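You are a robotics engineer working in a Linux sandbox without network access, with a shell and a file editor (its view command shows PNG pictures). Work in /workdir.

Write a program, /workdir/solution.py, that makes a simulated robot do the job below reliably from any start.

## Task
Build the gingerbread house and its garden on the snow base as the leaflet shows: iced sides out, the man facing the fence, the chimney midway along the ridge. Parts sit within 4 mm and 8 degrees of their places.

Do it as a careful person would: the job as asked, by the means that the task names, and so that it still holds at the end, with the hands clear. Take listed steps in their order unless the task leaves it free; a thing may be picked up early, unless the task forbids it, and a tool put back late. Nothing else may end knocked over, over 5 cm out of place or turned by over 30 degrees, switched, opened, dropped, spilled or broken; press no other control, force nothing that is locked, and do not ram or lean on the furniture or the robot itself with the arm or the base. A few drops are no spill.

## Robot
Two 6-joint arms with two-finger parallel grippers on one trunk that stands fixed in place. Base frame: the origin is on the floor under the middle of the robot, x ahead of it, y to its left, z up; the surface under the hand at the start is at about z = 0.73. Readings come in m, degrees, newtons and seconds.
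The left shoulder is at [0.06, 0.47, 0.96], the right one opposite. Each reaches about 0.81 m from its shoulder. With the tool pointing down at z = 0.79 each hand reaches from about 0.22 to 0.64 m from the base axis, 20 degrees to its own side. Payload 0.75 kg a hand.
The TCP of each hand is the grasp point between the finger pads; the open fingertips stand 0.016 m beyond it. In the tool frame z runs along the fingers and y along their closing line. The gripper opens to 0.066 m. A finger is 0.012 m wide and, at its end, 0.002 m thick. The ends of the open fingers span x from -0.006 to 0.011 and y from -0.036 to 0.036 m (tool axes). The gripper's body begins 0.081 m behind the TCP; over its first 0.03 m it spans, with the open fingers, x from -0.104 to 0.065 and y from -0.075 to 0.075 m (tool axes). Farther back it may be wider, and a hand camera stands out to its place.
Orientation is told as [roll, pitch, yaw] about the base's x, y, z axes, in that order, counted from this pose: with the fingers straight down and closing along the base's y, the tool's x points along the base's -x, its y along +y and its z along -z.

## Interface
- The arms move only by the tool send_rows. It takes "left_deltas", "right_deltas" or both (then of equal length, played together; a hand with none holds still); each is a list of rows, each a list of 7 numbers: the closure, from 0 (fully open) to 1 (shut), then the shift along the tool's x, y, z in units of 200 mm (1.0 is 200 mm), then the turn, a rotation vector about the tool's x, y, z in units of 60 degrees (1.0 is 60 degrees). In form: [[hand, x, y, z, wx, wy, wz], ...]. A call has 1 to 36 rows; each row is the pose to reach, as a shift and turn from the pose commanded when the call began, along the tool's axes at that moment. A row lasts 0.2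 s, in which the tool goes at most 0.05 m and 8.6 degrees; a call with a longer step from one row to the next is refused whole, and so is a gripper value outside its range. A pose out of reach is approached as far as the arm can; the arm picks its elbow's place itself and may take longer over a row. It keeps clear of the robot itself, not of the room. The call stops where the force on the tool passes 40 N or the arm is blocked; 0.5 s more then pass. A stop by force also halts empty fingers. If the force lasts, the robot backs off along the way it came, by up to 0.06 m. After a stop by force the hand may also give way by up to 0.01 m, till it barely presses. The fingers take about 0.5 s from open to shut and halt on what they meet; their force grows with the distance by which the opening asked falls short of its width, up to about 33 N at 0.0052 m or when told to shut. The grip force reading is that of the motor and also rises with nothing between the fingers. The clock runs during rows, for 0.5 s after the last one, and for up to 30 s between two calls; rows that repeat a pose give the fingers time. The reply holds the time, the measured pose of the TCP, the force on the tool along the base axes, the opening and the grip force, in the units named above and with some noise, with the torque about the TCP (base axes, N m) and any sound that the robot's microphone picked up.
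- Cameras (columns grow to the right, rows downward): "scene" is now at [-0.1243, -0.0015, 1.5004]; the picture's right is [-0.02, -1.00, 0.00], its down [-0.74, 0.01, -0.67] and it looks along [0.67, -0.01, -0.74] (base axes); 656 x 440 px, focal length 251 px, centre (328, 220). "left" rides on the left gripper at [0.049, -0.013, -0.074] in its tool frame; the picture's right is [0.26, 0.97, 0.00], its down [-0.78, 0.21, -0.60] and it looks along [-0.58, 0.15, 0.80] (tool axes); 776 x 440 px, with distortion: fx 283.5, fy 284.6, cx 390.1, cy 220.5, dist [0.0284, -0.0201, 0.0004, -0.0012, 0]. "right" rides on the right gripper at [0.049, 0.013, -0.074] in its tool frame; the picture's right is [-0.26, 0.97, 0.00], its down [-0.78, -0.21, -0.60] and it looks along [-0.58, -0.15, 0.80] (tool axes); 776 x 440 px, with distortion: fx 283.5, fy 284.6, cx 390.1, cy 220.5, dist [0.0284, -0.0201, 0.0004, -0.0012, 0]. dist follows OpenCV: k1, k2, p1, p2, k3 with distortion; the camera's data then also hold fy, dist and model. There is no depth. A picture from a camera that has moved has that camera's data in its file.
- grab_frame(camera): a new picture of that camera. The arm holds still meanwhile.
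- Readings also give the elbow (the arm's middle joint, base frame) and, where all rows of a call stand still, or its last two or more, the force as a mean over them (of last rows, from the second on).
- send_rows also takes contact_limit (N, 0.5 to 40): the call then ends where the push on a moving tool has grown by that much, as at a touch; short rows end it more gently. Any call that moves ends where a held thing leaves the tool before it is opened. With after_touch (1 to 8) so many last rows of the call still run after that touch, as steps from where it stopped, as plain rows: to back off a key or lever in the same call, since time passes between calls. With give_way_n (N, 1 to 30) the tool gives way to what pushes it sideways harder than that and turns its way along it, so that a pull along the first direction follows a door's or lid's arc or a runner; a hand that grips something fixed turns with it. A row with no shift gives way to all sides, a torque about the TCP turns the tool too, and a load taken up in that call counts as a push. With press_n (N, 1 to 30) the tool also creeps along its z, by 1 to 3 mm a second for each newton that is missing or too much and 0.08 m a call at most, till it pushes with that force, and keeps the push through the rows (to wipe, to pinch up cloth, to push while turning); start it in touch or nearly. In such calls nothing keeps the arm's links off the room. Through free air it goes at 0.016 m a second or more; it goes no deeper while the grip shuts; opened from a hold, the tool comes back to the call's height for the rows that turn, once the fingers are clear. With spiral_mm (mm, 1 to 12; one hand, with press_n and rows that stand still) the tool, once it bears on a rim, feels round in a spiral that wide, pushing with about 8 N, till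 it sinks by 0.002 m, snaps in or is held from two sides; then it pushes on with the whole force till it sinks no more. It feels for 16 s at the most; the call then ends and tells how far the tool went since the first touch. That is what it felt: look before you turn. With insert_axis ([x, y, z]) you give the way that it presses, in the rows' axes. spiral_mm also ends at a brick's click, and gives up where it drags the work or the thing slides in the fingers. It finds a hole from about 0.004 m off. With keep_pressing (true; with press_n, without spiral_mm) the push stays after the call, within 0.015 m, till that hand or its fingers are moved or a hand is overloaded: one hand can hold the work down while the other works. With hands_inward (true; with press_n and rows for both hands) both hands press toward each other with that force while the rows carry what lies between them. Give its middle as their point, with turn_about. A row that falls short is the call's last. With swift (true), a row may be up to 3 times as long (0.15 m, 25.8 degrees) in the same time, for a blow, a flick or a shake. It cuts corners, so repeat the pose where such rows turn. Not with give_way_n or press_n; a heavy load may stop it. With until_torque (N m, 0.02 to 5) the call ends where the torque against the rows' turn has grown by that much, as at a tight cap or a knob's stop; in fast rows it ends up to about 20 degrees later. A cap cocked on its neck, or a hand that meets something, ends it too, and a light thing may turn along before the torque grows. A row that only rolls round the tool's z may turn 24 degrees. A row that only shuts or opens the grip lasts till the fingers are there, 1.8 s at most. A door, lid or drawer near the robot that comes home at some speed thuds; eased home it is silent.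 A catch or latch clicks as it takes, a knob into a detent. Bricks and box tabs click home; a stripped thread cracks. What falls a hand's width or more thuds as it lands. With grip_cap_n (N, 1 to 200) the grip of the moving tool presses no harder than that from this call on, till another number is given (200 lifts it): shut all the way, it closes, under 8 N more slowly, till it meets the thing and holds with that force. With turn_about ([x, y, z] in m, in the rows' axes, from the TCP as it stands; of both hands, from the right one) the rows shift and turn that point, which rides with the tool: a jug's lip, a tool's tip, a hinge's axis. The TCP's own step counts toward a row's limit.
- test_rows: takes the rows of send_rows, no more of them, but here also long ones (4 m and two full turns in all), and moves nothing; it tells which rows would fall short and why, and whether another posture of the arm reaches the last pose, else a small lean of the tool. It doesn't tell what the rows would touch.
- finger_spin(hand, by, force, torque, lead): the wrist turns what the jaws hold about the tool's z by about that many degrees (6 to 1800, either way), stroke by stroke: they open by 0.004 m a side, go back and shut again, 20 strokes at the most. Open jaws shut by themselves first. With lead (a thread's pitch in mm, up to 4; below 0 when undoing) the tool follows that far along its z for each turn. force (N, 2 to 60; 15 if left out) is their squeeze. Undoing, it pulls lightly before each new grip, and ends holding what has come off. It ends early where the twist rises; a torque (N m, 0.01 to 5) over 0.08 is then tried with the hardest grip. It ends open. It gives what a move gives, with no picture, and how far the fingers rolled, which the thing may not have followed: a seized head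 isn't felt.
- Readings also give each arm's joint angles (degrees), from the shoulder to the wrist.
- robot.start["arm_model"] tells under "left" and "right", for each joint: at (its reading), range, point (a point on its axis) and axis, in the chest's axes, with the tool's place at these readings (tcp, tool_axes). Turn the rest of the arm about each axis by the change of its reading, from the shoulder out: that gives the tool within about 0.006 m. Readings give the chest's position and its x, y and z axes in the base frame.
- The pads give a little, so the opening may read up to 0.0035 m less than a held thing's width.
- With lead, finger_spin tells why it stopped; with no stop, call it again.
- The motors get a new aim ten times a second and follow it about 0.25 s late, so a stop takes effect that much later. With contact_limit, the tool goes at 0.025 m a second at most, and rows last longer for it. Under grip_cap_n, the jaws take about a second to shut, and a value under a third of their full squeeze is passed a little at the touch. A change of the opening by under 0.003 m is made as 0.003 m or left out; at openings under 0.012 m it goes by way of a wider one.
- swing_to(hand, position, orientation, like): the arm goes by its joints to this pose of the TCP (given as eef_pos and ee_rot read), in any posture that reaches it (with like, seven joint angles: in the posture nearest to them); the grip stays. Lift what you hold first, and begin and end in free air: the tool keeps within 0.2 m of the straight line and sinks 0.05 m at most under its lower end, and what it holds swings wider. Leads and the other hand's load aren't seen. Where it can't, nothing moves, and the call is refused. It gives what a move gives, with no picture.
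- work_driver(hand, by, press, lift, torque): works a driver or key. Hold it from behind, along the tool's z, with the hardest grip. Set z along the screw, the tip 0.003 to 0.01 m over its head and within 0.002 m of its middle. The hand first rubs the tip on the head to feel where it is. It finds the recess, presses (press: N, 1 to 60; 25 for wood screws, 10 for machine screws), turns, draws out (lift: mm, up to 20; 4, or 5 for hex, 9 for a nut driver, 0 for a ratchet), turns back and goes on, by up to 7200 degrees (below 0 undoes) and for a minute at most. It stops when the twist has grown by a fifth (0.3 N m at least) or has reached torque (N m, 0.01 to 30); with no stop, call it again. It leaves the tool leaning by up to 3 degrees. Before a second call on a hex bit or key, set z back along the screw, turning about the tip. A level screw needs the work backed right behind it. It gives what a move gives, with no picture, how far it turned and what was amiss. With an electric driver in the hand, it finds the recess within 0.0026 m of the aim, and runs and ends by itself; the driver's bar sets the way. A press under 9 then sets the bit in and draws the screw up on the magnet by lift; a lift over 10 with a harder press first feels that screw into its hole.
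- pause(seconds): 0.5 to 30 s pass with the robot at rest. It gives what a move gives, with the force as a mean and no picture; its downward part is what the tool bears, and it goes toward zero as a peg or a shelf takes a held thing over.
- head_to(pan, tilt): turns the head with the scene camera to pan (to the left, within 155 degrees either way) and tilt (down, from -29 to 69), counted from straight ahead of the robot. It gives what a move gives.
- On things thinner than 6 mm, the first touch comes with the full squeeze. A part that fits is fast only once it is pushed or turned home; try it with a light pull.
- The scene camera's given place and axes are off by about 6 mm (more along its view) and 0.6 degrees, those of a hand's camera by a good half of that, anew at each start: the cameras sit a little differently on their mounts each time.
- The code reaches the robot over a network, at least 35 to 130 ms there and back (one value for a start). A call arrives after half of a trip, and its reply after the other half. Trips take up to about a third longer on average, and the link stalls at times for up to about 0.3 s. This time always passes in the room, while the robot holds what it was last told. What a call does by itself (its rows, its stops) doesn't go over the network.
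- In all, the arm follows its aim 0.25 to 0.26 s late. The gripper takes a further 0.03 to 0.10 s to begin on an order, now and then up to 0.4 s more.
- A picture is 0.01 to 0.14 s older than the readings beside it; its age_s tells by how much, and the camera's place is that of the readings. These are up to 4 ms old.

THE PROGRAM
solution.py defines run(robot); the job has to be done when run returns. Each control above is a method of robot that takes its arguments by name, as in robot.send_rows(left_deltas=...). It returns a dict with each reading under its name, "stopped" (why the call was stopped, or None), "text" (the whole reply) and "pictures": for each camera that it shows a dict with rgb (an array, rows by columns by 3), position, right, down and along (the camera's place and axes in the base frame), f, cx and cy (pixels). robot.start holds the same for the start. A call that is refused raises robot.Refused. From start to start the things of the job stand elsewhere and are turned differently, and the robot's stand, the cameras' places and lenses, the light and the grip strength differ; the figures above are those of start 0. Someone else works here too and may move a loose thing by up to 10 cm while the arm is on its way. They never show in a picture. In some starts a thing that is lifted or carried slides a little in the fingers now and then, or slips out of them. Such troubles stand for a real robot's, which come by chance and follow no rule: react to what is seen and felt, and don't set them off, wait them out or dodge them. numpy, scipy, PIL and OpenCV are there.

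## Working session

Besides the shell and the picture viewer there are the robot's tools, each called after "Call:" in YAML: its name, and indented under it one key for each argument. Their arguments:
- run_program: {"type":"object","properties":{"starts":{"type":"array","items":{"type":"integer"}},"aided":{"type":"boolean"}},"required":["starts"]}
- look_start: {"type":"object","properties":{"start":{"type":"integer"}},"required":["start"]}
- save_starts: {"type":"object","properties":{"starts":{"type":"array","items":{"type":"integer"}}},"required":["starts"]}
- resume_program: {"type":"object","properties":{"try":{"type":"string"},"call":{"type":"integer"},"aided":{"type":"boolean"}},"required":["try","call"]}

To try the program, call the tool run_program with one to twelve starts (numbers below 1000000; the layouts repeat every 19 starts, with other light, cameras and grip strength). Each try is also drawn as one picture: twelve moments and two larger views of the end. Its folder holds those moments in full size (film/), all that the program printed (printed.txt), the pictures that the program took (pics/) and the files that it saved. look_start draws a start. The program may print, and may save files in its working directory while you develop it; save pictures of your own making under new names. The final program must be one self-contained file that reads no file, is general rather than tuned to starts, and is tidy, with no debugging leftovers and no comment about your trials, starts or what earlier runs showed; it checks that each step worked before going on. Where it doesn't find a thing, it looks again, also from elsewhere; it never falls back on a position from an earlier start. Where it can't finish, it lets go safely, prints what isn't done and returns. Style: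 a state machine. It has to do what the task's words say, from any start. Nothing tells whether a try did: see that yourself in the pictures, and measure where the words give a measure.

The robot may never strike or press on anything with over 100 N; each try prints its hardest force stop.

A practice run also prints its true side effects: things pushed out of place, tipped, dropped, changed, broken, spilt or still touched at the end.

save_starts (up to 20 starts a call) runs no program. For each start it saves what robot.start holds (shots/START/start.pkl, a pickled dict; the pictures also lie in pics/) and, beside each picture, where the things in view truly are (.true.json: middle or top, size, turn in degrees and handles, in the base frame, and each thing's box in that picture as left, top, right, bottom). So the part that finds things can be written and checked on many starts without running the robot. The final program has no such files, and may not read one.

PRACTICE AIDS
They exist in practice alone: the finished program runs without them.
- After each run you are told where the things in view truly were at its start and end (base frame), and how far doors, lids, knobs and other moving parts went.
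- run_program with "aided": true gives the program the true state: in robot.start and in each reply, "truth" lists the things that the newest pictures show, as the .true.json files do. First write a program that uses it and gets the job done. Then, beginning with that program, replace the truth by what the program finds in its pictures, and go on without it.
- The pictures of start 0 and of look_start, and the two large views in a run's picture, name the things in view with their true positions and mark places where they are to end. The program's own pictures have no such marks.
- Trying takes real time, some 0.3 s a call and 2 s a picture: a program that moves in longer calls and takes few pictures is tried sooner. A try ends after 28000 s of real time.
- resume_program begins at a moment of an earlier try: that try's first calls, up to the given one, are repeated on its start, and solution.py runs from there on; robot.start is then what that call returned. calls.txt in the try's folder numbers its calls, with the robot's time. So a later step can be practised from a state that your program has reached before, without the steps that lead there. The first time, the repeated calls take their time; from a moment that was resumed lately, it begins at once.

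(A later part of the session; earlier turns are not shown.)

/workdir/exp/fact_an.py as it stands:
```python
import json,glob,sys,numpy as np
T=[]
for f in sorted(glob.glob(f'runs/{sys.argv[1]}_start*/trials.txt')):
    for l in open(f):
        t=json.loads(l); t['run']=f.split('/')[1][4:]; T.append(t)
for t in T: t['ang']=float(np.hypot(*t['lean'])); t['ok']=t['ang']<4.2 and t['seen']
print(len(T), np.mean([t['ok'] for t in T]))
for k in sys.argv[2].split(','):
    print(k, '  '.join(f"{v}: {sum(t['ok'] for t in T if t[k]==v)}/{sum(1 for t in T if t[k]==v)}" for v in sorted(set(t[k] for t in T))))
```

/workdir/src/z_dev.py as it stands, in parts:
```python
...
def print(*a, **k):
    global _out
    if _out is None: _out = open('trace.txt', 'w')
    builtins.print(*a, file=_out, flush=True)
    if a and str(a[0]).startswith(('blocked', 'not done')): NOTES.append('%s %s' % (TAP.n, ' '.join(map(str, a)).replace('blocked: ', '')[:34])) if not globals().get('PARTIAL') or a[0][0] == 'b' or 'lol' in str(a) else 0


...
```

View /workdir/tmp/m.png

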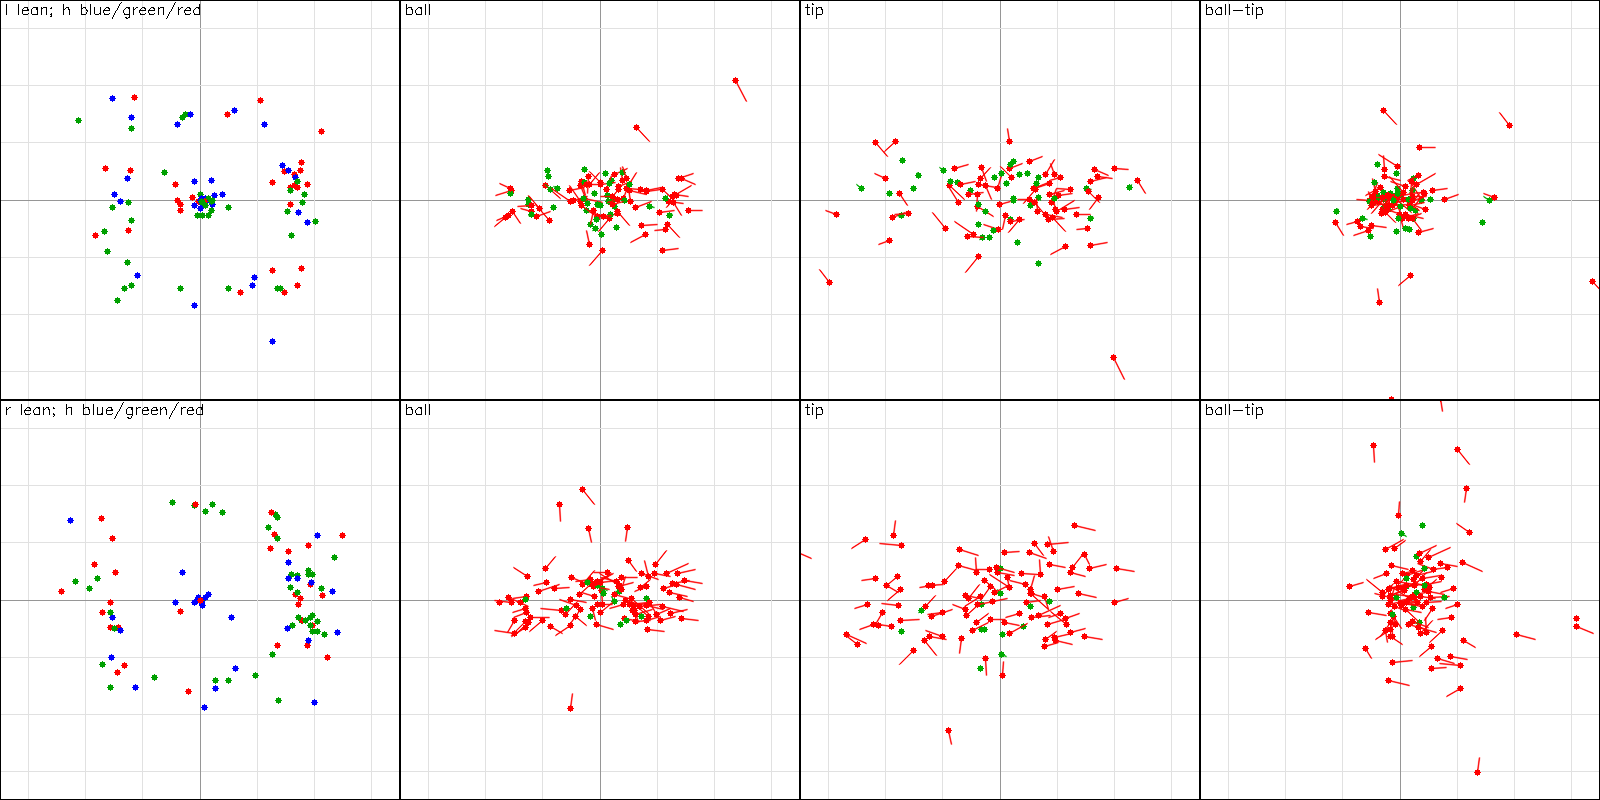

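```bash
cd /workdir; cat > tmp/a.py <<'E'
import sys; sys.argv=['x','043','h']
exec(open('exp/fact_an.py').read())
for t in sorted([t for t in T if t['h']==1.5], key=lambda t:(t['spot'],t['off'],t['ball'][2])):
    print(t['spot'],t['run'][5:].rjust(2),'off',t['off'],'d',t['deep'],'s',t['soft'],'p',t['pause'],'sm',t['small'],t['ball'],'tip',t['tip'],'hop',t['hop'],'az',t['az'],t['t0'],t['t1'],t['lean'],'OK' if t['ok'] else '')
E
python3 tmp/a.py
```

```text
206 0.23786407766990292
h 1.5: 27/64  4.5: 14/80  8.0: 8/62
l 37 off -1.1 d 0 s 1 p 0 sm 0 [-1.54, -0.2, 0.5] tip [-1.76, 0.12] hop [-0.07, 0.08, 0.1] az 165 -1 -1 [3.8, -5.4] 
l 21 off -1.1 d 0 s 0 p 0 sm 1 [-1.25, -0.08, 1.03] tip [-1.42, 0.43] hop [0.08, 0.25, 0.1] az 165 1 2 [-0.4, 1.3] OK
l 18 off -1.1 d 1 s 0 p 0 sm 0 [-1.25, 0.01, 1.43] tip [-1.52, 0.2] hop [0.44, -0.08, 0.11] az -180 -1 -1 [0.1, 0.1] OK
l  2 off -1.1 d 0 s 1 p 0 sm 1 [-0.92, 0.52, 1.78] tip [-0.87, 0.32] hop [-1.45, -0.22, -0.12] az 165 1 1 [0.1, 0.1] OK
l 32 off -1.1 d 1 s 1 p 0 sm 0 [-0.89, -0.36, 1.91] tip [-0.95, -0.5] hop [-0.05, 0.63, 0.03] az -180 1 9 [-6.1, 7.1] 
l  7 off -1.1 d 0 s 1 p 0 sm 0 [-0.81, -0.13, 2.23] tip [-0.37, -0.43] hop [-0.35, 0.65, 0.3] az 165 -1 -1 [-0.4, -0.4] OK
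l 18 off -1.1 d 1 s 0 p 1 sm 1 [-1.11, -0.29, 3.05] tip [-1.89, -0.3] hop [-0.2, -0.08, 0.25] az -91 0 7 [6.2, 2.1] 
l 18 off -1.1 d 0 s 1 p 0 sm 1 [-1.2, -0.2, 4.08] tip [-2.86, -0.25] hop [-1.15, 0.41, -0.15] az -180 -1 -1 [-5.1, 1.5] 
l 32 off -1.1 d 0 s 1 p 1 sm 0 [-1.06, -0.15, 10.99] tip [-2.98, -1.45] hop [0.0, 0.0, 0.0] az 180 2 9 [-4.8, 5.8] 
l 13 off 0.0 d 0 s 1 p 1 sm 0 [-0.24, -0.19, 0.33] tip [-0.18, -0.65] hop [0.01, 0.71, 0.03] az 180 -1 -1 [0.0, -0.6] OK
l 26 off 0.0 d 1 s 1 p 1 sm 0 [-0.18, 0.27, 0.46] tip [-0.34, 0.37] hop [0.03, -1.48, 0.16] az 166 -1 -1 [4.5, 5.3] 
l 32 off 0.0 d 1 s 1 p 1 sm 0 [0.4, 0.48, 0.63] tip [0.67, 0.4] hop [-1.67, 0.03, 0.18] az -180 1 0 [0.1, -0.0] OK
l  7 off 0.0 d 0 s 1 p 0 sm 0 [0.46, 0.38, 0.78] tip [0.95, 0.44] hop [-0.3, 0.49, 0.03] az 165 -1 -1 [-1.6, 5.3] 
l 26 off 0.0 d 1 s 1 p 1 sm 1 [-0.29, 0.03, 0.79] tip [0.23, 0.67] hop [-0.12, 0.38, 0.02] az 165 -1 -1 [1.0, 0.3] OK
l 21 off 0.0 d 1 s 1 p 1 sm 0 [0.19, -0.25, 0.99] tip [0.19, -0.34] hop [-0.39, 0.32, 0.04] az 165 0 1 [0.4, -0.2] OK
l  2 off 0.0 d 0 s 1 p 1 sm 0 [0.39, 0.34, 1.06] tip [0.66, -0.2] hop [-0.01, -0.0, 0.09] az -90 1 7 [-0.7, 6.0] 
l 26 off 0.0 d 0 s 1 p 0 sm 0 [0.26, 0.45, 1.22] tip [0.51, 0.67] hop [-1.32, -0.53, -0.13] az 165 -1 -1 [5.8, 2.4] 
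l  7 off 0.0 d 0 s 0 p 1 sm 0 [0.22, 0.06, 1.31] tip [0.52, 0.01] hop [0.43, -0.26, -0.64] az 165 -1 -1 [-5.6, -0.1] 
l  7 off 0.0 d 1 s 1 p 1 sm 1 [0.16, 0.29, 1.42] tip [0.18, 0.62] hop [-0.01, 0.06, 0.09] az 166 -1 -1 [0.0, -0.0] OK
l  2 off 0.0 d 0 s 0 p 0 sm 1 [0.41, 0.02, 1.55] tip [0.9, -0.05] hop [0.28, 0.37, -1.39] az 165 1 3 [2.4, 6.3] 
l 32 off 0.0 d 0 s 0 p 0 sm 1 [-0.2, 0.41, 1.63] tip [-0.4, 0.09] hop [-1.54, -0.03, 0.16] az 180 1 2 [-0.4, -7.4] 
l 32 off 0.0 d 0 s 1 p 0 sm 0 [0.25, -0.12, 1.95] tip [0.24, -0.01] hop [-0.69, 0.77, -0.0] az -180 1 0 [-0.0, 0.0] OK
l 32 off 0.0 d 0 s 0 p 0 sm 0 [0.29, -0.48, 2.39] tip [0.68, -1.11] hop [-2.14, -0.09, 0.08] az -180 1 0 [0.2, -0.3] OK
l 13 off 0.0 d 0 s 0 p 0 sm 0 [0.14, -0.02, 2.44] tip [0.54, -0.1] hop [0.18, 0.34, -0.44] az 179 -1 -1 [0.9, -0.3] OK
l 13 off 0.0 d 0 s 0 p 1 sm 1 [0.13, 0.08, 2.45] tip [0.24, 0.02] hop [-0.1, 0.07, 0.02] az -179 -1 -1 [0.4, 0.1] OK
l 18 off 0.0 d 0 s 1 p 0 sm 0 [0.09, 0.46, 2.58] tip [0.34, 0.45] hop [-0.8, -1.24, 1.38] az 164 -1 -1 [0.2, -0.0] OK
l 37 off 1.1 d 0 s 1 p 0 sm 1 [1.21, -0.27, 0.62] tip [1.58, -0.32] hop [1.0, 0.58, 0.27] az 165 -1 -1 [1.6, 0.4] OK
l 26 off 1.1 d 0 s 0 p 0 sm 0 [1.28, -0.04, 0.87] tip [2.41, 0.35] hop [0.01, 0.0, -0.09] az 165 -1 -1 [3.7, -6.0] 
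l 26 off 1.1 d 1 s 0 p 0 sm 0 [0.82, 0.16, 0.96] tip [0.87, 0.1] hop [0.02, -0.15, 0.08] az 165 -1 -1 [6.7, 1.6] 
l 37 off 1.1 d 0 s 0 p 0 sm 1 [1.15, 0.02, 1.39] tip [2.27, 0.22] hop [0.55, 0.11, 0.11] az 165 -1 -1 [0.8, 1.4] OK
l  2 off 1.1 d 1 s 1 p 1 sm 1 [0.52, 0.16, 2.0] tip [0.8, -0.25] hop [0.09, -0.04, 0.12] az 165 1 8 [7.5, -1.6] 
l 26 off 1.1 d 0 s 0 p 0 sm 0 [0.7, 0.19, 2.02] tip [1.23, 0.19] hop [1.25, 0.32, -1.51] az -179 -1 -1 [-6.0, 0.4] 
l 26 off 1.1 d 0 s 0 p 1 sm 1 [1.2, -0.03, 2.39] tip [1.7, 0.41] hop [-0.73, 0.48, 0.11] az 166 -1 -1 [6.9, -0.9] 
l 18 off 1.1 d 1 s 1 p 1 sm 0 [1.34, 0.08, 2.77] tip [1.73, 0.04] hop [-0.15, -0.02, 0.02] az 165 1 9 [-4.4, -5.3] 
l 26 off 1.1 d 0 s 0 p 0 sm 1 [2.37, 2.1, 2.94] tip [1.98, -2.75] hop [-2.78, -12.99, 0.88] az -70 -1 -1 [5.1, -9.9] 
r 32 off -1.1 d 0 s 0 p 1 sm 0 [-1.3, 0.01, 1.51] tip [-1.73, -0.55] hop [-0.14, -0.28, 0.22] az -90 -1 -1 [0.1, -0.2] OK
r 18 off -1.1 d 1 s 1 p 0 sm 0 [-1.31, -0.48, 2.41] tip [-2.36, 1.06] hop [-0.25, 0.99, -1.85] az -89 2 8 [-6.2, -4.0] 
r 21 off -1.1 d 0 s 0 p 0 sm 1 [-0.2, 1.25, 3.2] tip [-0.9, -2.29] hop [-2.82, -7.24, 0.4] az -80 -1 -1 [1.1, -6.2] 
r  2 off -1.1 d 0 s 1 p 0 sm 0 [-0.93, 0.3, 4.36] tip [-1.18, 0.26] hop [-1.7, 0.26, 0.95] az -90 -1 -1 [-6.1, -1.2] 
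r 21 off -1.1 d 0 s 0 p 1 sm 1 [-0.71, 1.67, 4.53] tip [-0.25, -1.03] hop [1.72, -9.47, -0.18] az -109 -1 -1 [0.3, -7.5] 
r  2 off 0.0 d 1 s 0 p 1 sm 1 [0.34, 0.15, 1.02] tip [-0.0, 0.55] hop [0.66, -0.48, -0.92] az -90 -1 -1 [-1.7, -0.2] OK
r 13 off 0.0 d 1 s 1 p 1 sm 0 [0.05, 0.21, 1.09] tip [0.02, -0.95] hop [-0.05, -0.14, 0.08] az -76 1 2 [2.2, -1.2] OK
r 21 off 0.0 d 1 s 0 p 0 sm 1 [-0.17, -0.29, 1.13] tip [-0.28, -0.52] hop [-0.16, 0.02, 0.21] az -90 -1 -1 [0.1, -0.1] OK
r  7 off 0.0 d 1 s 0 p 1 sm 1 [-0.0, 0.3, 1.22] tip [-0.4, -0.08] hop [0.71, 0.22, 0.51] az -90 1 8 [7.8, 1.2] 
r 32 off 0.0 d 0 s 1 p 0 sm 0 [0.34, 0.25, 1.27] tip [0.17, 0.22] hop [-0.73, 0.17, -0.32] az -101 -1 -1 [-9.1, 5.6] 
r 21 off 0.0 d 1 s 1 p 0 sm 1 [0.35, -0.43, 1.58] tip [0.41, -0.47] hop [1.48, -0.56, -0.96] az -90 0 1 [-0.2, -0.0] OK
r 26 off 0.0 d 1 s 0 p 0 sm 0 [0.45, 0.0, 1.59] tip [0.55, 0.12] hop [-0.07, -0.14, 0.1] az -89 2 7 [6.1, -2.0] 
r  7 off 0.0 d 0 s 0 p 1 sm 0 [-0.34, -0.17, 1.65] tip [-0.17, 0.23] hop [0.41, -0.16, -1.22] az -105 1 9 [-4.5, -6.1] 
r 37 off 0.0 d 0 s 0 p 1 sm 0 [0.47, -0.35, 1.97] tip [0.05, -0.6] hop [-0.35, -0.11, 0.29] az -105 1 1 [0.4, 0.2] OK
r 32 off 0.0 d 1 s 1 p 1 sm 0 [0.06, 0.11, 2.23] tip [-0.34, -1.2] hop [-0.91, -0.58, 0.69] az -65 -1 -1 [-0.4, -0.2] OK
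r 26 off 0.0 d 1 s 1 p 1 sm 1 [-0.09, 0.29, 2.45] tip [0.17, -0.59] hop [0.3, -0.99, 0.08] az -92 0 2 [8.2, 4.5] 
r 26 off 0.0 d 0 s 1 p 1 sm 0 [-0.22, 0.3, 2.72] tip [-0.33, -0.07] hop [-0.09, -0.02, 0.11] az -105 1 0 [-0.1, 0.2] OK
r 37 off 0.0 d 1 s 1 p 0 sm 1 [0.32, 0.24, 2.97] tip [-0.14, -0.03] hop [-0.6, -0.8, -0.14] az -90 2 7 [6.8, 1.5] 
r 32 off 1.1 d 1 s 1 p 0 sm 1 [0.82, 0.03, 0.8] tip [0.53, -0.11] hop [0.13, -0.01, -2.34] az -91 -1 -1 [0.2, -0.4] OK
r  2 off 1.1 d 1 s 1 p 0 sm 0 [0.55, 0.03, 0.89] tip [0.53, 0.12] hop [-0.1, -0.04, -0.86] az -89 0 11 [8.0, -7.2] 
r  7 off 1.1 d 0 s 0 p 1 sm 0 [0.73, -0.28, 0.9] tip [0.87, -0.03] hop [0.08, 0.5, 0.11] az -90 1 0 [0.6, 0.4] OK
r 26 off 1.1 d 1 s 1 p 1 sm 1 [1.09, -0.11, 1.01] tip [1.3, 1.3] hop [0.66, 0.26, -0.32] az -118 2 11 [9.6, -2.3] 
r  7 off 1.1 d 1 s 1 p 0 sm 0 [0.87, -0.04, 1.05] tip [1.47, 0.8] hop [0.81, -0.36, -0.71] az -119 1 5 [2.5, -4.8] 
r 37 off 1.1 d 1 s 0 p 0 sm 1 [0.82, 0.23, 1.13] tip [1.06, -0.23] hop [1.75, -0.23, -2.55] az -105 1 6 [-5.6, -2.1] 
r  7 off 1.1 d 0 s 1 p 1 sm 1 [0.69, -0.11, 1.14] tip [0.83, 0.98] hop [-0.21, 1.0, -0.03] az -133 2 10 [9.3, 0.6] 
r 32 off 1.1 d 0 s 0 p 0 sm 1 [0.82, -0.35, 1.38] tip [0.78, -0.81] hop [-1.72, 0.12, 2.05] az -91 -1 -1 [6.2, 1.5] 
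r  2 off 1.1 d 0 s 1 p 1 sm 0 [0.25, -0.02, 1.76] tip [0.01, 0.11] hop [-0.71, 0.6, 0.22] az -105 -1 -1 [-1.2, 1.9] OK
r 37 off 1.1 d 1 s 1 p 0 sm 1 [0.73, 0.47, 2.23] tip [0.52, 0.84] hop [-0.67, -0.05, -0.38] az -105 1 8 [7.6, -2.8] 
r  2 off 1.1 d 1 s 0 p 1 sm 1 [0.99, -0.25, 2.78] tip [1.15, -0.33] hop [-0.27, -0.19, 0.19] az -105 -1 -1 [6.2, 2.6] 
```

```bash
cd /workdir
cat src/g_planning.py
```

```text
# ---------------------------------------------------------------- planning

def leaned(hand, tool, pivot, most=50.0, elbow=34.0, hinge=None):
    """The pose, leaning toward the shoulder about a point as little as reach asks, and that lean."""
    axis = unit(np.cross(pivot - SHOULDER[hand.name], Z))
    axis = axis if hinge is None else hinge * np.sign(hinge @ axis)

    def reaches(angle):
        q = backward(hand.name, turn_about(pivot, axis, angle) @ tool)
        return q is not None and np.degrees(q[2]) >= elbow

    low, high = 0.0, 0.0 if reaches(0) else most
    while high - low > 0.2:
        middle = (low + high) / 2
        low, high = (low, middle) if reaches(middle) else (middle, high)
    return turn_about(pivot, axis, high) @ tool, high


def above(hand, point, height, swivel=0.0):
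    """A pose that looks down on a point, with the camera on the shoulder's side or swivelled."""
    outward = np.degrees(np.arctan2(*(point - SHOULDER[hand.name])[1::-1]))
    tool = shift(*point + Z * height) @ turn(Z, outward + swivel) @ pose(FINGERS_DOWN)
    return leaned(hand, tool, np.array(point, float), elbow=45.0)[0]


def gazing(hand, point, azimuth, elevation, distance, overhand=False):
    """A pose whose camera sees a point past the finger tips, from under the hand or over it."""
    eye = camera_mount(hand.name)[:3, 3]
    sight = unit(TIP - eye)
    slant = np.degrees(np.arctan2(-sight[0], sight[2])) * (1 if overhand else -1)
    tool = turn(Z, azimuth) @ turn(Y, elevation - 90 - slant) @ turn(Z, 180 * overhand) @ pose(FINGERS_DOWN)
    return shift(*point) @ tool @ shift(*-eye - distance * sight)


def strain(q):
    """A cost for a posture near the ends of the joints' ranges."""
    if joint_margin(q) < 0:
        return np.inf
    degrees = np.degrees(q)
    return (max(0, 50 - degrees[2]) / 14) ** 2 + (max(0, 35 - degrees[4]) / 10) ** 2 \
        + (max(0, 12 - joint_margin(q)) / 6) ** 2 + (degrees[5] / 250) ** 2


class Obstacles:
    """Convex solids to keep clear of, each given as (pose, hulls)."""

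    def __init__(self, solids):
        self.solids = [(inverse(place), hull, carry(place, hull.skin)) for place, hulls in solids for hull in hulls]
        self.bounds = np.array([(skin.min(0), skin.max(0)) for _, _, skin in self.solids])

    def clearance(self, solids, enough=20.0):
        """The least distance from other convex solids, up to enough."""
        least = enough
        for place, hulls in solids:
            into = inverse(place)
            for hull in hulls:
                corners = carry(place, hull.corners)
                apart = np.maximum(self.bounds[:, 0] - corners.max(0), corners.min(0) - self.bounds[:, 1])
                for k in np.flatnonzero(apart.max(1) < least):
                    frame, other, skin = self.solids[k]
                    least = min(least, hull.distance(carry(into, skin)).min(),
                                other.distance(carry(frame, corners)).min())
        return least


def scenery(world, but=()):
    """All that stands on the table now."""
    return [(thing.world(), [thing.hull]) for thing in world.standing_things(but)] + [(np.eye(4), PLATFORM)]


def route(rig, hand, goal):
    """A joint path to a pose that keeps the arm and its load clear, no higher than need be."""
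    start, other = hand.tool.world(), rig.world.other(hand)
    things, other_arm = Obstacles(scenery(rig.world, [hand.held])), Obstacles(other.body())
    berth = 8 if other.held else 20

    def room(tool):
        solids = hand.body(tool) + ([(tool @ hand.held.local, [hand.held.hull])] if hand.held else [])
        return min(things.clearance(solids), other_arm.clearance(solids, 20 + berth) - berth)

    def risk(path):
        """Whether a path touches something, and how much room it lacks for comfort."""
        lacks = []
        for tool in (hand.tool_at(q) for q in paced(hand.name, path, 12.0)):
            near = [(free, np.linalg.norm(tool[:2, 3] - end[:2, 3])) for end, free in ends]
            least = min([2.0] + [free - 4 + 0.1 * away for free, away in near])
            comfort = min([16.0] + [free - 1.5 + 0.25 * away for free, away in near])
            lacks.append(np.array([least, comfort]) - room(tool))
        touch, lack = np.max(lacks, axis=0)
        return touch > 0, lack

    def via(tool, height, inward):
        if not height:
            return tool
        aside = inward * unit((SHOULDER[hand.name] - tool[:3, 3]) * (1, 1, 0))
        tool = shift(*aside + Z * max(0, height - tool[2, 3])) @ tool
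        return leaned(hand, tool, tool[:3, 3], elbow=26.0)[0]

    if joint_margin(hand.solve(goal)) < -3:
        raise NoWay("out of reach")
    if not other.held and other_arm.clearance(hand.body(goal), berth) < berth:
        raise NoWay("the other arm is in the way")
    ends, options = [(start, room(start)), (goal, room(goal))], []
    heights = min(start[2, 3], goal[2, 3]) + np.arange(30, 300, 30)
    for leave, arrive, height in [(0, 0, 0), *product((0, 130), (0, 130), heights)]:
        try:
            path = rig.line(hand, via(start, height, leave))
            last = rig.line(hand, goal, start=via(goal, height, arrive))
        except NoWay:
            continue
        path += list(np.linspace(path[-1], last[0], 12)[1:-1]) + last
        if min(joint_margin(q) for q in path) > min(-3, joint_margin(path[0]) - 1):
            touches, lack = risk(path)
            options.append((touches, lack + (leave + arrive) / 130, len(options), path))
            if not touches and lack <= 0 or height == heights[-1] and min(options)[:2] < (False, 5):
                break
    if not options or min(options)[0]:
        raise NoWay("no clear way")
    return min(options)[3]


class Spot:
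    """Where a part goes and how it is held on its way there.

    It comes in along its own `way` from `hover` mm off, and its point `lead` engages over the last
    `depth` mm. The finger tips hold it `grip` mm above its foot. It fits onto its `mates`, and it
    is let go in the pose `let_go` so that the fingers clear the parts that stand `close`. One hand
    may put it in one of the `stopovers` for the other to take it from there.
    """

    def __init__(self, name, kind, local, hand, grip, depth=11.0, hover=28.0, way=-Y, lead=(0, -11, 0), mates=(),
                 spins=(0,)):
        self.name, self.kind, self.local, self.hand, self.grip = name, kind, local, hand, grip
        self.depth, self.hover, self.way, self.lead = depth, hover, way, np.array(lead, float)
        self.mates, self.spins, self.close, self.stopovers, self.let_go = mates, spins, (), (), np.eye(4)
        self.slant, self.most_tries = {"roof": (3.0, 7), "lollipop": (4.2, 14)}.get(kind, (6.0, 7))
        self.part, self.done, self.tries = None, False, 0

    def variants(self):
        """The poses that look alike."""
        return [self.local @ turn(self.way, angle) for angle in self.spins]

    def nearest(self, local):
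        return min(self.variants(), key=lambda variant: gap(variant, local)[1])

    def short(self, variant, back):
        """A variant's pose so far back from where it is let go."""
        return self.local @ shift(*-self.way * back) @ self.let_go @ inverse(self.local) @ variant

    def drift(self):
        """How far the parts that it fits onto stand beside their places, where it meets them."""
        point = carry(self.local, self.lead)
        drifts = [carry(mate.part.local @ inverse(mate.nearest(mate.part.local)), point) - point
                  for mate in self.mates]
        return np.mean(drifts or [np.zeros(3)], axis=0) * (1, 1, 0)

    def error(self, part, base):
        """The distance and angle by which a part is out of this place."""
        local = inverse(base.world()) @ part.world()
        twist = to_twist(inverse(self.nearest(local) @ shift(*part.middle)) @ local @ shift(*part.middle))
        if self.kind == "lollipop":
            twist[5] = 0
        return np.linalg.norm(twist[:3]), np.degrees(np.linalg.norm(twist[3:]))


def leaflet():
    """The places on the base, in the order of the leaflet's steps."""
    sides, both_ways = {-1: "left", 1: "right"}, (0, 180)
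    walls = [Spot(f"{sides[s]} wall", "wall", standing(45 * s, 35, 0, 90 * s), "left", 44) for s in sides]
    gables = [Spot(kind, kind, standing(0, y, 0, yaw), "left", 92, 33.0, 76.0, lead=(0, 16, 0), mates=walls, spins=spins)
              for kind, y, yaw, spins in (("back gable", 75, 180, (0,)), ("front gable", -5, 0, (0,)))]
    roofs = [Spot(f"{sides[s]} roof panel", "roof", on_slope(s), "left", grip, 10.0, way=-Z, lead=(0, 45, -3), mates=gables)
             for s, grip in zip(sides, (74, 80))]
    roofs[1].close, roofs[1].let_go = roofs[:1], turn_about((0, 10, -3), X, 6.5)
    chimney = Spot("chimney", "chimney", standing(0, 35, 113.5, 0), "right", 23, 9.0, lead=(0, 5, 0), mates=roofs,
                   spins=both_ways)
    forks = [Spot(f"{sides[s]} forked tree half", "forked tree", standing(102 * s, -40, 0, 0), "right", 16, spins=both_ways)
             for s in sides]
    points = [Spot(f"{sides[s]} pointed tree half", "pointed tree", standing(102 * s, -40, 0, 90), "right", 51, 28.0, 64.0,
                   lead=(0, 14, 0), mates=[fork], spins=both_ways) for s, fork in zip(sides, forks)]
    for spot in points:
        spot.close, spot.let_go = spot.mates, shift(y=8)
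    sweets = [Spot(f"{sides[s]} lollipop", "lollipop", shift(108 * s, 70, 46), "right", 0, 9.5, way=-Z, lead=(0, 0, -58),
                   spins=range(0, 360, 15)) for s in (1, -1)]
    sweets[0].stopovers = sweets[1:]
    for spot in sweets:
        spot.let_go = shift(z=2.5)
    man = Spot("man", "man", standing(-36, -52, 0, 0), "right", 33)
    man.let_go = turn_about((0, -5, 0), X, 5)
    fences = [Spot(f"{sides[s]} fence", "fence", standing(56 * s, -95, 0, 0), "right", 13) for s in sides]
    return walls + gables + roofs + [chimney] + forks + points + [man] + sweets + fences


class Grasp:
    """The tool's pose in a part's frame, and the part's width between the fingers.

    The tool may lean by `give` degrees to reach the part, and `sink` so far beyond it as to feel
    the top that it lies on. Only a `final` grasp puts a part in its place.
    """

    def __init__(self, tool, width, cost, play=16.0, give=0.0, sink=0.0, final=False):
        self.tool, self.width, self.cost, self.opening = tool, width, cost, width + play
        self.give, self.sink, self.final = give, sink, final

    def depth(self, part):
        """How far the fingers reach over the part."""
        points = carry(inverse(self.tool), part.hull.skin)
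        return TIP[2] - points[np.abs(points[:, 0]) < 30, 2].min()

    def sweep(self):
        """The gripper on the part, and on its way to and from it."""
        return [solid for back, opening in ((0, self.width), (0, self.opening), (25, self.opening))
                for solid in gripper(self.tool @ shift(z=-back), opening)]


ON_BALL = shift(-TIP[0], 0, -10)


def pinch(tips, bearing, facing):
    """The tool with its tips at a point of a plate's faces; at a bearing of 0 it comes from the top."""
    return shift(*tips) @ turn(Z, bearing) @ turn(X, 90) @ turn(Z, facing) @ shift(*-TIP)


def grasps(spot):
    """The ways to hold a part so that it can be put in this place."""
    if spot.kind == "lollipop":
        return [Grasp(turn(Z, twirl) @ turn(X, 180) @ turn(Y, -tilt) @ ON_BALL, 22.0, (tilt / 35) ** 2, final=True)
                for twirl in range(0, 360, 15) for tilt in range(0, 51, 10)]
    found = []
    for facing in (0, 90, 180, 270) if spot.kind == "chimney" else (0, 180):
        width = (32.0 if facing % 180 else 24.0) if spot.kind == "chimney" else 6.0
        for tilt, higher in product(range(-40, 41, 5), (0, 5, 10) if spot.kind == "man" else (0,)):
            tool = pinch((0, spot.grip + higher), 0, facing) @ turn_about(TIP, Y, -tilt)
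            cost = (tilt / (32 if tilt > 0 else 20)) ** 2 + (higher / 8) ** 2
            found.append(Grasp(tool, width, cost, give=10.0, final=True))
    return found


# Where a part that lies flat can be pinched by its edges: middle, closing direction, width, play.
EDGES = {"wall": [((s * 50.1, 48), 0, 11.8, 5.5) for s in (-1, 1)],
         "back gable": [((s * 54.6, 17), 0, 10.8, 5.5) for s in (-1, 1)],
         "roof": [((s * 51.1, 45), 0, 13.8, 5.5) for s in (-1, 1)],
         "forked tree": [((0, 22), 0, 43, 14), ((0, -7), 0, 28, 14)],
         "pointed tree": [((0, 22), 0, 43, 14), ((0, 41), 0, 30, 14)],
         "man": [((0, 32), 0, 39, 14), ((0, 47), 0, 19, 12), ((0, 4), 0, 28, 14)],
         "fence": [((x, 11), 90, 44, 14) for x in (-13, 0, 13)]}
EDGES["front gable"] = EDGES["back gable"] + [((s * 37, 18), 0, 46, 12) for s in (-1, 1)]


def edge_grasps(part):
    found, angles = [], list(product(range(-40, 41, 10), range(-18, 19, 6), (0, 180), (0, 180)))
    for (middle, closing, width, play), (tilt, sway, side, flip) in product(EDGES.get(part.name, ()), angles):
        rise = np.sin(np.radians(np.abs([tilt, sway])))
        depth = 2.5 - 5.2 * rise[0] - (width + play) / 2 * rise[1]
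        if (width + play / 2) * rise[1] < 3.5:
            tool = (shift(*middle) @ turn(Z, closing - 90 + flip) @ turn(Y, side) @ shift(z=depth)
                    @ turn(X, sway) @ turn(Y, tilt) @ shift(*-TIP))
            cost = 1 + (tilt / 25) ** 2 + (sway / 9) ** 2 + np.linalg.norm(middle - part.middle[:2]) / 30
            found.append(Grasp(tool, width, cost, play, sink=2.0))
    return found


def face_grasps(part):
    """Grasps of a part's faces, or of a lollipop's band from the side of its stick."""
    if part.name == "lollipop":
        return [Grasp(turn(Z, twirl) @ turn(X, 180) @ turn(Y, tilt) @ shift(z=4) @ shift(*-TIP), 22.0, 0.5, play=12.0)
                for twirl, tilt in product(range(0, 360, 15), range(120, 241, 15))]
    found, slab, steps = [], part.pieces[0], np.arange(-90.0, 90)
    for bearing, aside in product(range(0, 360, 30), range(-36, 37, 12)):
        across, back = turn(Z, bearing)[:2, :2].T
        line = part.middle[:2] + aside * across - np.outer(steps, back)
        solid = np.all([slab.colour_at(slab.lower, line + side * across) >= 0 for side in (-3, 3)], axis=0)
        first, depth = solid.argmax(), 16 if part.radius < 50 else 22
        if solid[first:first + depth].all():
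            cost = np.linalg.norm(line[first + depth] - part.middle[:2]) / 25
            found += [Grasp(pinch(line[first + depth], bearing, facing), slab.high - slab.low, cost, play=18.0)
                      for facing in (0, 180)]
    if part.name == "chimney":
        found += [Grasp(shift(y=26) @ turn(X, bearing) @ pinch((0, -3), 0, facing), 32.0, 0.5)
                  for bearing, facing in product(range(0, 360, 15), (90, 270))]
    return found


def ball_grasps(part):
    """Grasps of a lollipop's ball from above, however it lies. Its stick would break in a grip."""
    into, found = pose(part.world()[:3, :3].T), []
< truncated lines 287-306 >

def taking(hand, part, grasp):
    """The tool's pose for taking a part, and its lean: a plate in a slot follows a little of that."""
    tool = part.world() @ grasp.tool
    return leaned(hand, tool, carry(tool, TIP), grasp.give, 38.0, part.world()[:3, 0]) if grasp.give else (tool, 0.0)


def reaching(hand, part, grasp):
    tool, lean = taking(hand, part, grasp)
    return grasp.cost + strain(hand.solve(tool)) + strain(hand.solve(shift(z=22) @ tool)) / 2 + (lean / 3) ** 2


def squeezing_in(hand, part, grasp, obstacles):
    tool = taking(hand, part, grasp)[0]
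    return crowding(min(obstacles.clearance(hand.body(tool @ shift(z=-back), grasp.opening), 9) for back in (0, 20)))


def placing(world, hand, spot, grasp, obstacles):
    """The cost of putting a part in its place by a grasp, and the best of the place's variants."""
    options = []
    for local in spot.variants():
        tools = [world.base.world() @ spot.short(local, back) @ grasp.tool for back in (2, spot.depth + 18)]
        options.append((sum(strain(hand.solve(tool)) for tool in tools) * 0.75, local, tools[0]))
    cost, best = cheapest(options, lambda _, tool: crowding(obstacles.clearance(hand.body(tool, grasp.width + 8), 9)))
    return cost, best and best[0]


def final_grasps(world, hand, spot, obstacles):
    """The costs of and the grasps by which a hand can put a part in its place."""
    rated = [(grasp.cost + placing(world, hand, spot, grasp, obstacles)[0], grasp) for grasp in grasps(spot)]
    return sorted((entry for entry in rated if entry[0] < np.inf), key=lambda entry: entry[0])


def plan_pick(world, part, spot, obstacles):
    """The cheapest way to take a part, as its cost and (hand, grasp); a final grasp if one will do."""
    def direct(hand, grasp):
        cost = squeezing_in(hand, part, grasp, obstacles)
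        return cost + placing(world, hand, spot, grasp, obstacles)[0] if cost < np.inf else cost

    def rated(some):
        return [(reaching(hand, part, grasp) + world.rng.random() * spot.tries, hand, grasp)
                for hand, grasp in product(world.hands.values(), some)]

    best = cheapest(rated(grasps(spot)), direct)
    if best[0] < 25 or not any(final_grasps(world, hand, spot, obstacles) for hand in world.hands.values()):
        return best
    some = ball_grasps(part) if part.name == "lollipop" else edge_grasps(part) + face_grasps(part)
    cost, found = cheapest(rated(some), lambda hand, grasp: squeezing_in(hand, part, grasp, obstacles))
    return min(best, (cost + 25, found), key=lambda entry: entry[0])


def plan_handover(world, giver, spot, obstacles):
    """The other hand's grasp of the held part, and the pose in which the part is held out to it."""
    part, taker = giver.held, world.other(giver)
    hold = Grasp(inverse(part.local), giver.grasp.width, 0.0, giver.grasp.opening - giver.grasp.width)

    def clash(holding, grasp):
        return crowding(holding.clearance(grasp.sweep(), 15) / 1.5 - 2)

    def taking_back(grasp):
        following = Obstacles(grasp.sweep())
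        cost = cheapest(givers[:24], lambda final: clash(following, final))[0]
        return cost if part.name == "lollipop" else min(25, cost)

    takers, givers = (final_grasps(world, hand, spot, obstacles) for hand in (taker, giver))
    holding = Obstacles(hold.sweep())
    options = [(cost + clash(holding, grasp), grasp) for cost, grasp in takers]
    for grasp in face_grasps(part) if takers or givers else ():
        cost = grasp.cost + clash(holding, grasp) + 8
        if cost < np.inf:
            options.append((cost + taking_back(grasp), grasp))

    def meeting(grasp, place):
        arms = giver.body(place @ hold.tool), taker.body(place @ grasp.tool @ shift(z=-20))
        rooms = [Obstacles(arms[k]).clearance(arms[1 - k][-1:], 45) for k in (0, 1)]
        return crowding(min(*rooms, obstacles.clearance(arms[0] + arms[1], 45)) / 3 - 6)

    places = [pose(rotation, world.rng.uniform((290, -130, 890), (400, 130, 1030))) @ shift(*-part.middle)
              for rotation in Rotation.random(1200, random_state=world.rng).as_matrix()]
    places = [(strain(giver.solve(place @ hold.tool)) + (place[2, 3] - 890) / 70, place) for place in places]
    places = [(cost + strain(giver.solve(place @ hold.tool @ shift(z=-50))), place) for cost, place in places if cost < 8]
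    meetings = [(cost + more + sum(strain(taker.solve(place @ grasp.tool @ shift(z=-back))) for back in (0, 70)), grasp, place)
                for cost, grasp in sorted(options, key=lambda entry: entry[0])[:8] for more, place in places]
    return cheapest(meetings, meeting)[1]


def plan_set_down(world, hand):
    """The tool's pose that brings the held part down onto a free, level patch."""
    part, options = hand.held, []
    standing = Obstacles(scenery(world, [part, world.mat, world.table, world.base, *world.racks.values()])
                         + world.other(hand).body())
    everything = Obstacles(scenery(world, [part]))
    points = carry(world.mat.world(), lifted(np.mgrid[-120:121:40, -360:361:40].reshape(2, -1).T, 0))
    for point, swivel in product(np.c_[points[:, :2], world.heights(points[:, :2])], (-60, 0, 60)):
        tool = above(hand, point, 40.0, swivel)
        lowest = min(carry(tool @ part.local, part.hull.corners)[:, 2].min(), carry(tool, TIP)[2] - 3)
        tool = shift(z=point[2] + 1.5 - lowest) @ tool
        options.append((strain(hand.solve(tool)) + np.linalg.norm((point - SHOULDER[hand.name])[:2]) / 100, tool))

    def crowded(tool):
        solids = hand.body(tool) + [(tool @ part.local, [part.hull])]
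        return crowding(standing.clearance(solids, 72) / 8 - 1) if everything.clearance(solids, 1) > 0 else np.inf

    return cheapest(options, crowded)[1]


def plan_watch(world, worker, part, place, tools):
    """Poses for the idle hand, best first, whose camera adds to what the worker's tells of a part.

    The worker takes these tool poses, and holds the part at that place in the first of them.
    """
    watcher = world.other(worker)
    near_worker = Obstacles([solid for tool in tools for solid in worker.body(tool, worker.grasp.opening)])
    near_things = Obstacles(scenery(world))
    fixed = [(thing.world(), thing.pieces) for thing in world.things if thing.located and thing is not part]
    fixed += worker.body(tools[0])

    def information(hand, tool, more=()):
        into = inverse(tool @ hand.camera.local)
        others = [(into @ where, pieces) for where, pieces in [*fixed, *more]]
        return Outline(hand.view, into @ place, part.pieces, others, limit=80).information(into @ place)

    known = information(worker, tools[0]) / 4 + np.linalg.inv(about(part.middle, spread(3, 5)))
    levers = np.array([adjoint(shift(*-corner))[:3] for corner in part.hull.corners])
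    point, options = carry(place, part.middle) - 12 * Z, []
    views = product(range(0, 360, 20), (22, 32, 42), (165, 200, 245, 290), (False, True))
    for k, tool in enumerate([watcher.tool.world()] + [gazing(watcher, point, *view) for view in views]):
        cost = strain(watcher.solve(tool)) / 2 + 0.7 * bool(k)
        if cost < np.inf:
            body = watcher.body(tool, FULL_OPENING)
            cost += crowding((near_worker.clearance(body, 45) - 20) / 2.5) + crowding(near_things.clearance(body, 30) - 18)
        if cost < 8:
            doubt = np.linalg.inv(known + information(watcher, tool, body))
            options.append((cost + 2 * np.log(np.einsum("pij,jk,pik->p", levers, doubt, levers).mean()), k, tool))
    return [tool for _, _, tool in sorted(options)]


def in_sight(view, solids, points):
    """Which points, given like the solids in a camera's frame, it shows well."""
    shown = (points[:, 2] > 40) & view.inside(view.pixels(points), 25) & (np.linalg.norm(points, axis=1) < 420)
    shown[shown] = cast(points[shown], solids)[0] > 0.98
    return shown


def plan_look(world, points, weights, earlier=()):
    """Hands and poses, best first, that show the most weight of some points, from a new side."""
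    points, weights = points[np.argsort(-weights)[:250]], np.sort(weights)[::-1][:250]
    nearness = np.exp(-(np.linalg.norm(points[:, None] - points, axis=-1) / 90) ** 2)
    target, options = points[(nearness @ weights).argmax()], []
    things = [(thing.world(), thing.pieces) for thing in world.standing_things([world.table, world.backdrop])]
    obstacles = Obstacles(scenery(world))
    for hand, *view in product(world.hands.values(), range(0, 360, 30), (40, 60, 80), (195, 260), (False, True)):
        tool = gazing(hand, target, *view)
        cost = strain(hand.solve(tool)) / 2 + view[2] / 130 + (80 - view[1]) / 60
        if cost < 8:
            body, camera = hand.body(tool, FULL_OPENING), tool @ hand.camera.local
            cost += crowding(obstacles.clearance(body, 30) - 18)
            cost += sum(4 * np.exp((unit(eye - target) @ unit(camera[:3, 3] - target) - 1) * 6) for eye in earlier)
        if cost < 12:
            solids = [(inverse(camera) @ place, pieces) for place, pieces in things + body]
            shown = in_sight(hand.view, solids, carry(inverse(camera), points))
            options.append((cost - 6 * np.log(weights @ shown + 1e-9), len(options), hand, tool))
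    return [option[2:] for option in sorted(options)]


class Search:
    """Points on the table, weighted by how likely a missing part is to lie there unseen."""

    def __init__(self, world, part, overview):
        grid = carry(world.mat.world(), lifted(np.mgrid[-200:241:16, -480:481:16].reshape(2, -1).T, 0))[:, :2]
        self.part, self.points = part, np.c_[grid, world.heights(grid) + 6]
        self.least = 60 if part.name == "lollipop" else part.radius ** 2 / 8
        self.cameras, self.patches, self.clues = [], [], None
        self.weights = self.round(part.centre(), 60)
        for _, point in overview.blobs(part.colour, 2 * self.least):
            self.weights += self.round(point, 25) * 3

    def round(self, point, radius):
        return 1 / (1 + (np.linalg.norm((self.points - point)[:, :2], axis=1) / radius) ** 2) ** 2

    def take_in(self, clues):
        """Ticks off what a picture shows; tells whether it holds a new patch of the part's colour."""
        self.clues = clues
        self.cameras.append(clues.camera)
        self.weights[in_sight(clues.view, clues.solids, carry(inverse(clues.camera), self.points))] *= 0.05
        patches = [point for _, point in sorted(clues.blobs(self.part.colour, self.least), key=lambda blob: -blob[0])
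                   if self.round(point, 20).max() > 0.5 and all(np.linalg.norm(point - old) > 25 for old in self.patches)]
        self.patches += patches[:1]
        return bool(patches)


# The base is slid into each arm's reach by shut finger tips that sit in two of its free slots.

PINS = {side: [np.array([side * 106, -40, -6.0]), np.array([side * 68, -95, -6.0])] for side in (-1, 1)}
STAGES = {"left": (112.0, -90.0), "right": (0.0, -38.0)}


def stage(world, name):
    """Where the base has to be for one hand to build on it."""
    mat, (y, yaw) = world.mat.world(), STAGES[name]
    x = max(425.0, mat[0, 3] - MAT_SIZE[0] / 2 + 68)
    return shift(x, y, mat[2, 3] + BASE_THICKNESS) @ turn(Z, yaw)


def slide_path(world, start, goal, swing):
    """Poses of the base on its way to a goal's position, turning by a swing and keeping between the racks."""
    low, high = (pick(carry(world.racks[name].world(), world.racks[name].hull.corners)[:, 1])
                 for pick, name in ((max, "garden rack"), (min, "plate rack")))
    count, path = int(max(abs(swing) / 4, gap(start, goal)[0] / 9)) + 2, []
    for k in np.linspace(0, 1, count):
        turned = turn(Z, swing * k) @ pose(start[:3, :3])
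        half = carry(turned, world.base.hull.corners)[:, 1].max() + 8
        x, y, z = start[:3, 3] + (goal[:3, 3] - start[:3, 3]) * (k, k, 0)
        path.append(shift(x, y + (np.clip(y, low + half, high - half) - y) * min(1, 6 * k), z) @ turned)
    return path


class Pin:
    """How one hand's shut fingers stand in a slot of the base."""

    def __init__(self, hand, point, flip, tilt, sway):
        self.hand, self.point = hand, point
        self.cost = (tilt / 25) ** 2 + (sway / 10) ** 2
        self.local = (shift(*point) @ turn(X, sway) @ turn(Y, tilt * np.sign(point[0])) @ turn(Z, flip)
                      @ pose(FINGERS_DOWN) @ shift(*-TIP))

    def tool(self, base):
        return leaned(self.hand, base @ self.local, carry(base, self.point), 40.0, 42.0)[0]

    def rate(self, path, built):
        """Adds the cost of following the base, on which the built parts stand."""
        self.tools = [self.tool(base) for base in path]
        joints = [self.hand.solve(tool) for tool in self.tools]
        self.cost += max(strain(q) for q in joints)
        if self.cost < np.inf:
            in_base = [inverse(base) @ tool for base, tool in zip(path, self.tools)]
            self.cost += max((tool[1, 2] / 0.25) ** 2 + (tool[0, 2] / 0.5) ** 2 for tool in in_base)
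            self.cost += crowding(min(built.clearance(gripper(tool, 0.0), 14) for tool in in_base) - 5)
            self.cost += np.inf if np.abs(np.diff(joints, axis=0)).max() > 2 else 0
        return self


def plan_slide(world, goal, spots):
    """A path of the base toward a goal, as far as two pins can take it, and those pins."""
    start, options = world.base.world(), []
    placed = [(spot.part.local, [spot.part.hull]) for spot in spots if spot.done]
    built = Obstacles(placed + [(shift(z=-100), [world.base.hull])])
    free = {side: [point for point in points if built.clearance([(shift(*point), FINGERS[1][:1])]) > 0]
            for side, points in PINS.items()}
    wanted = wrap(heading(goal) - heading(start))
    for share in (1, 0.75, 0.5, 0.33, 0.2, -0.4):
        if abs(wanted * share) > 115 or share < 0 and abs(wanted) < 130:
            continue
        path = slide_path(world, start, goal, wanted * share)
        few = [path[k] for k in np.linspace(0, len(path) - 1, 4).astype(int)]
        for side in (-1, 1):
            left, right = (sorted((Pin(hand, point, flip, tilt, sway).rate(few, built) for point in free[s]
                                   for flip in (0, 180) for tilt in (0, 15, 30) for sway in (0, 12)),
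                                  key=lambda pin: pin.cost)[:8]
                           for hand, s in zip(world.hands.values(), (side, -side)))
            for a, b in ((a, b) for a in left for b in right if a.cost + b.cost < np.inf):
                room = min(Obstacles(gripper(one, 0.0)).clearance(gripper(two, 0.0), 50)
                           for one, two in zip(a.tools, b.tools))
                cost = a.cost + b.cost + crowding((room - 20) / 3) + 12 * (1 - share)
                options.append((cost + 300 / np.linalg.norm(a.point - b.point), len(options), path, (a, b)))
    if not options or min(options)[0] == np.inf:
        raise NoWay("the base is out of reach")
    return min(options)[2:]
```

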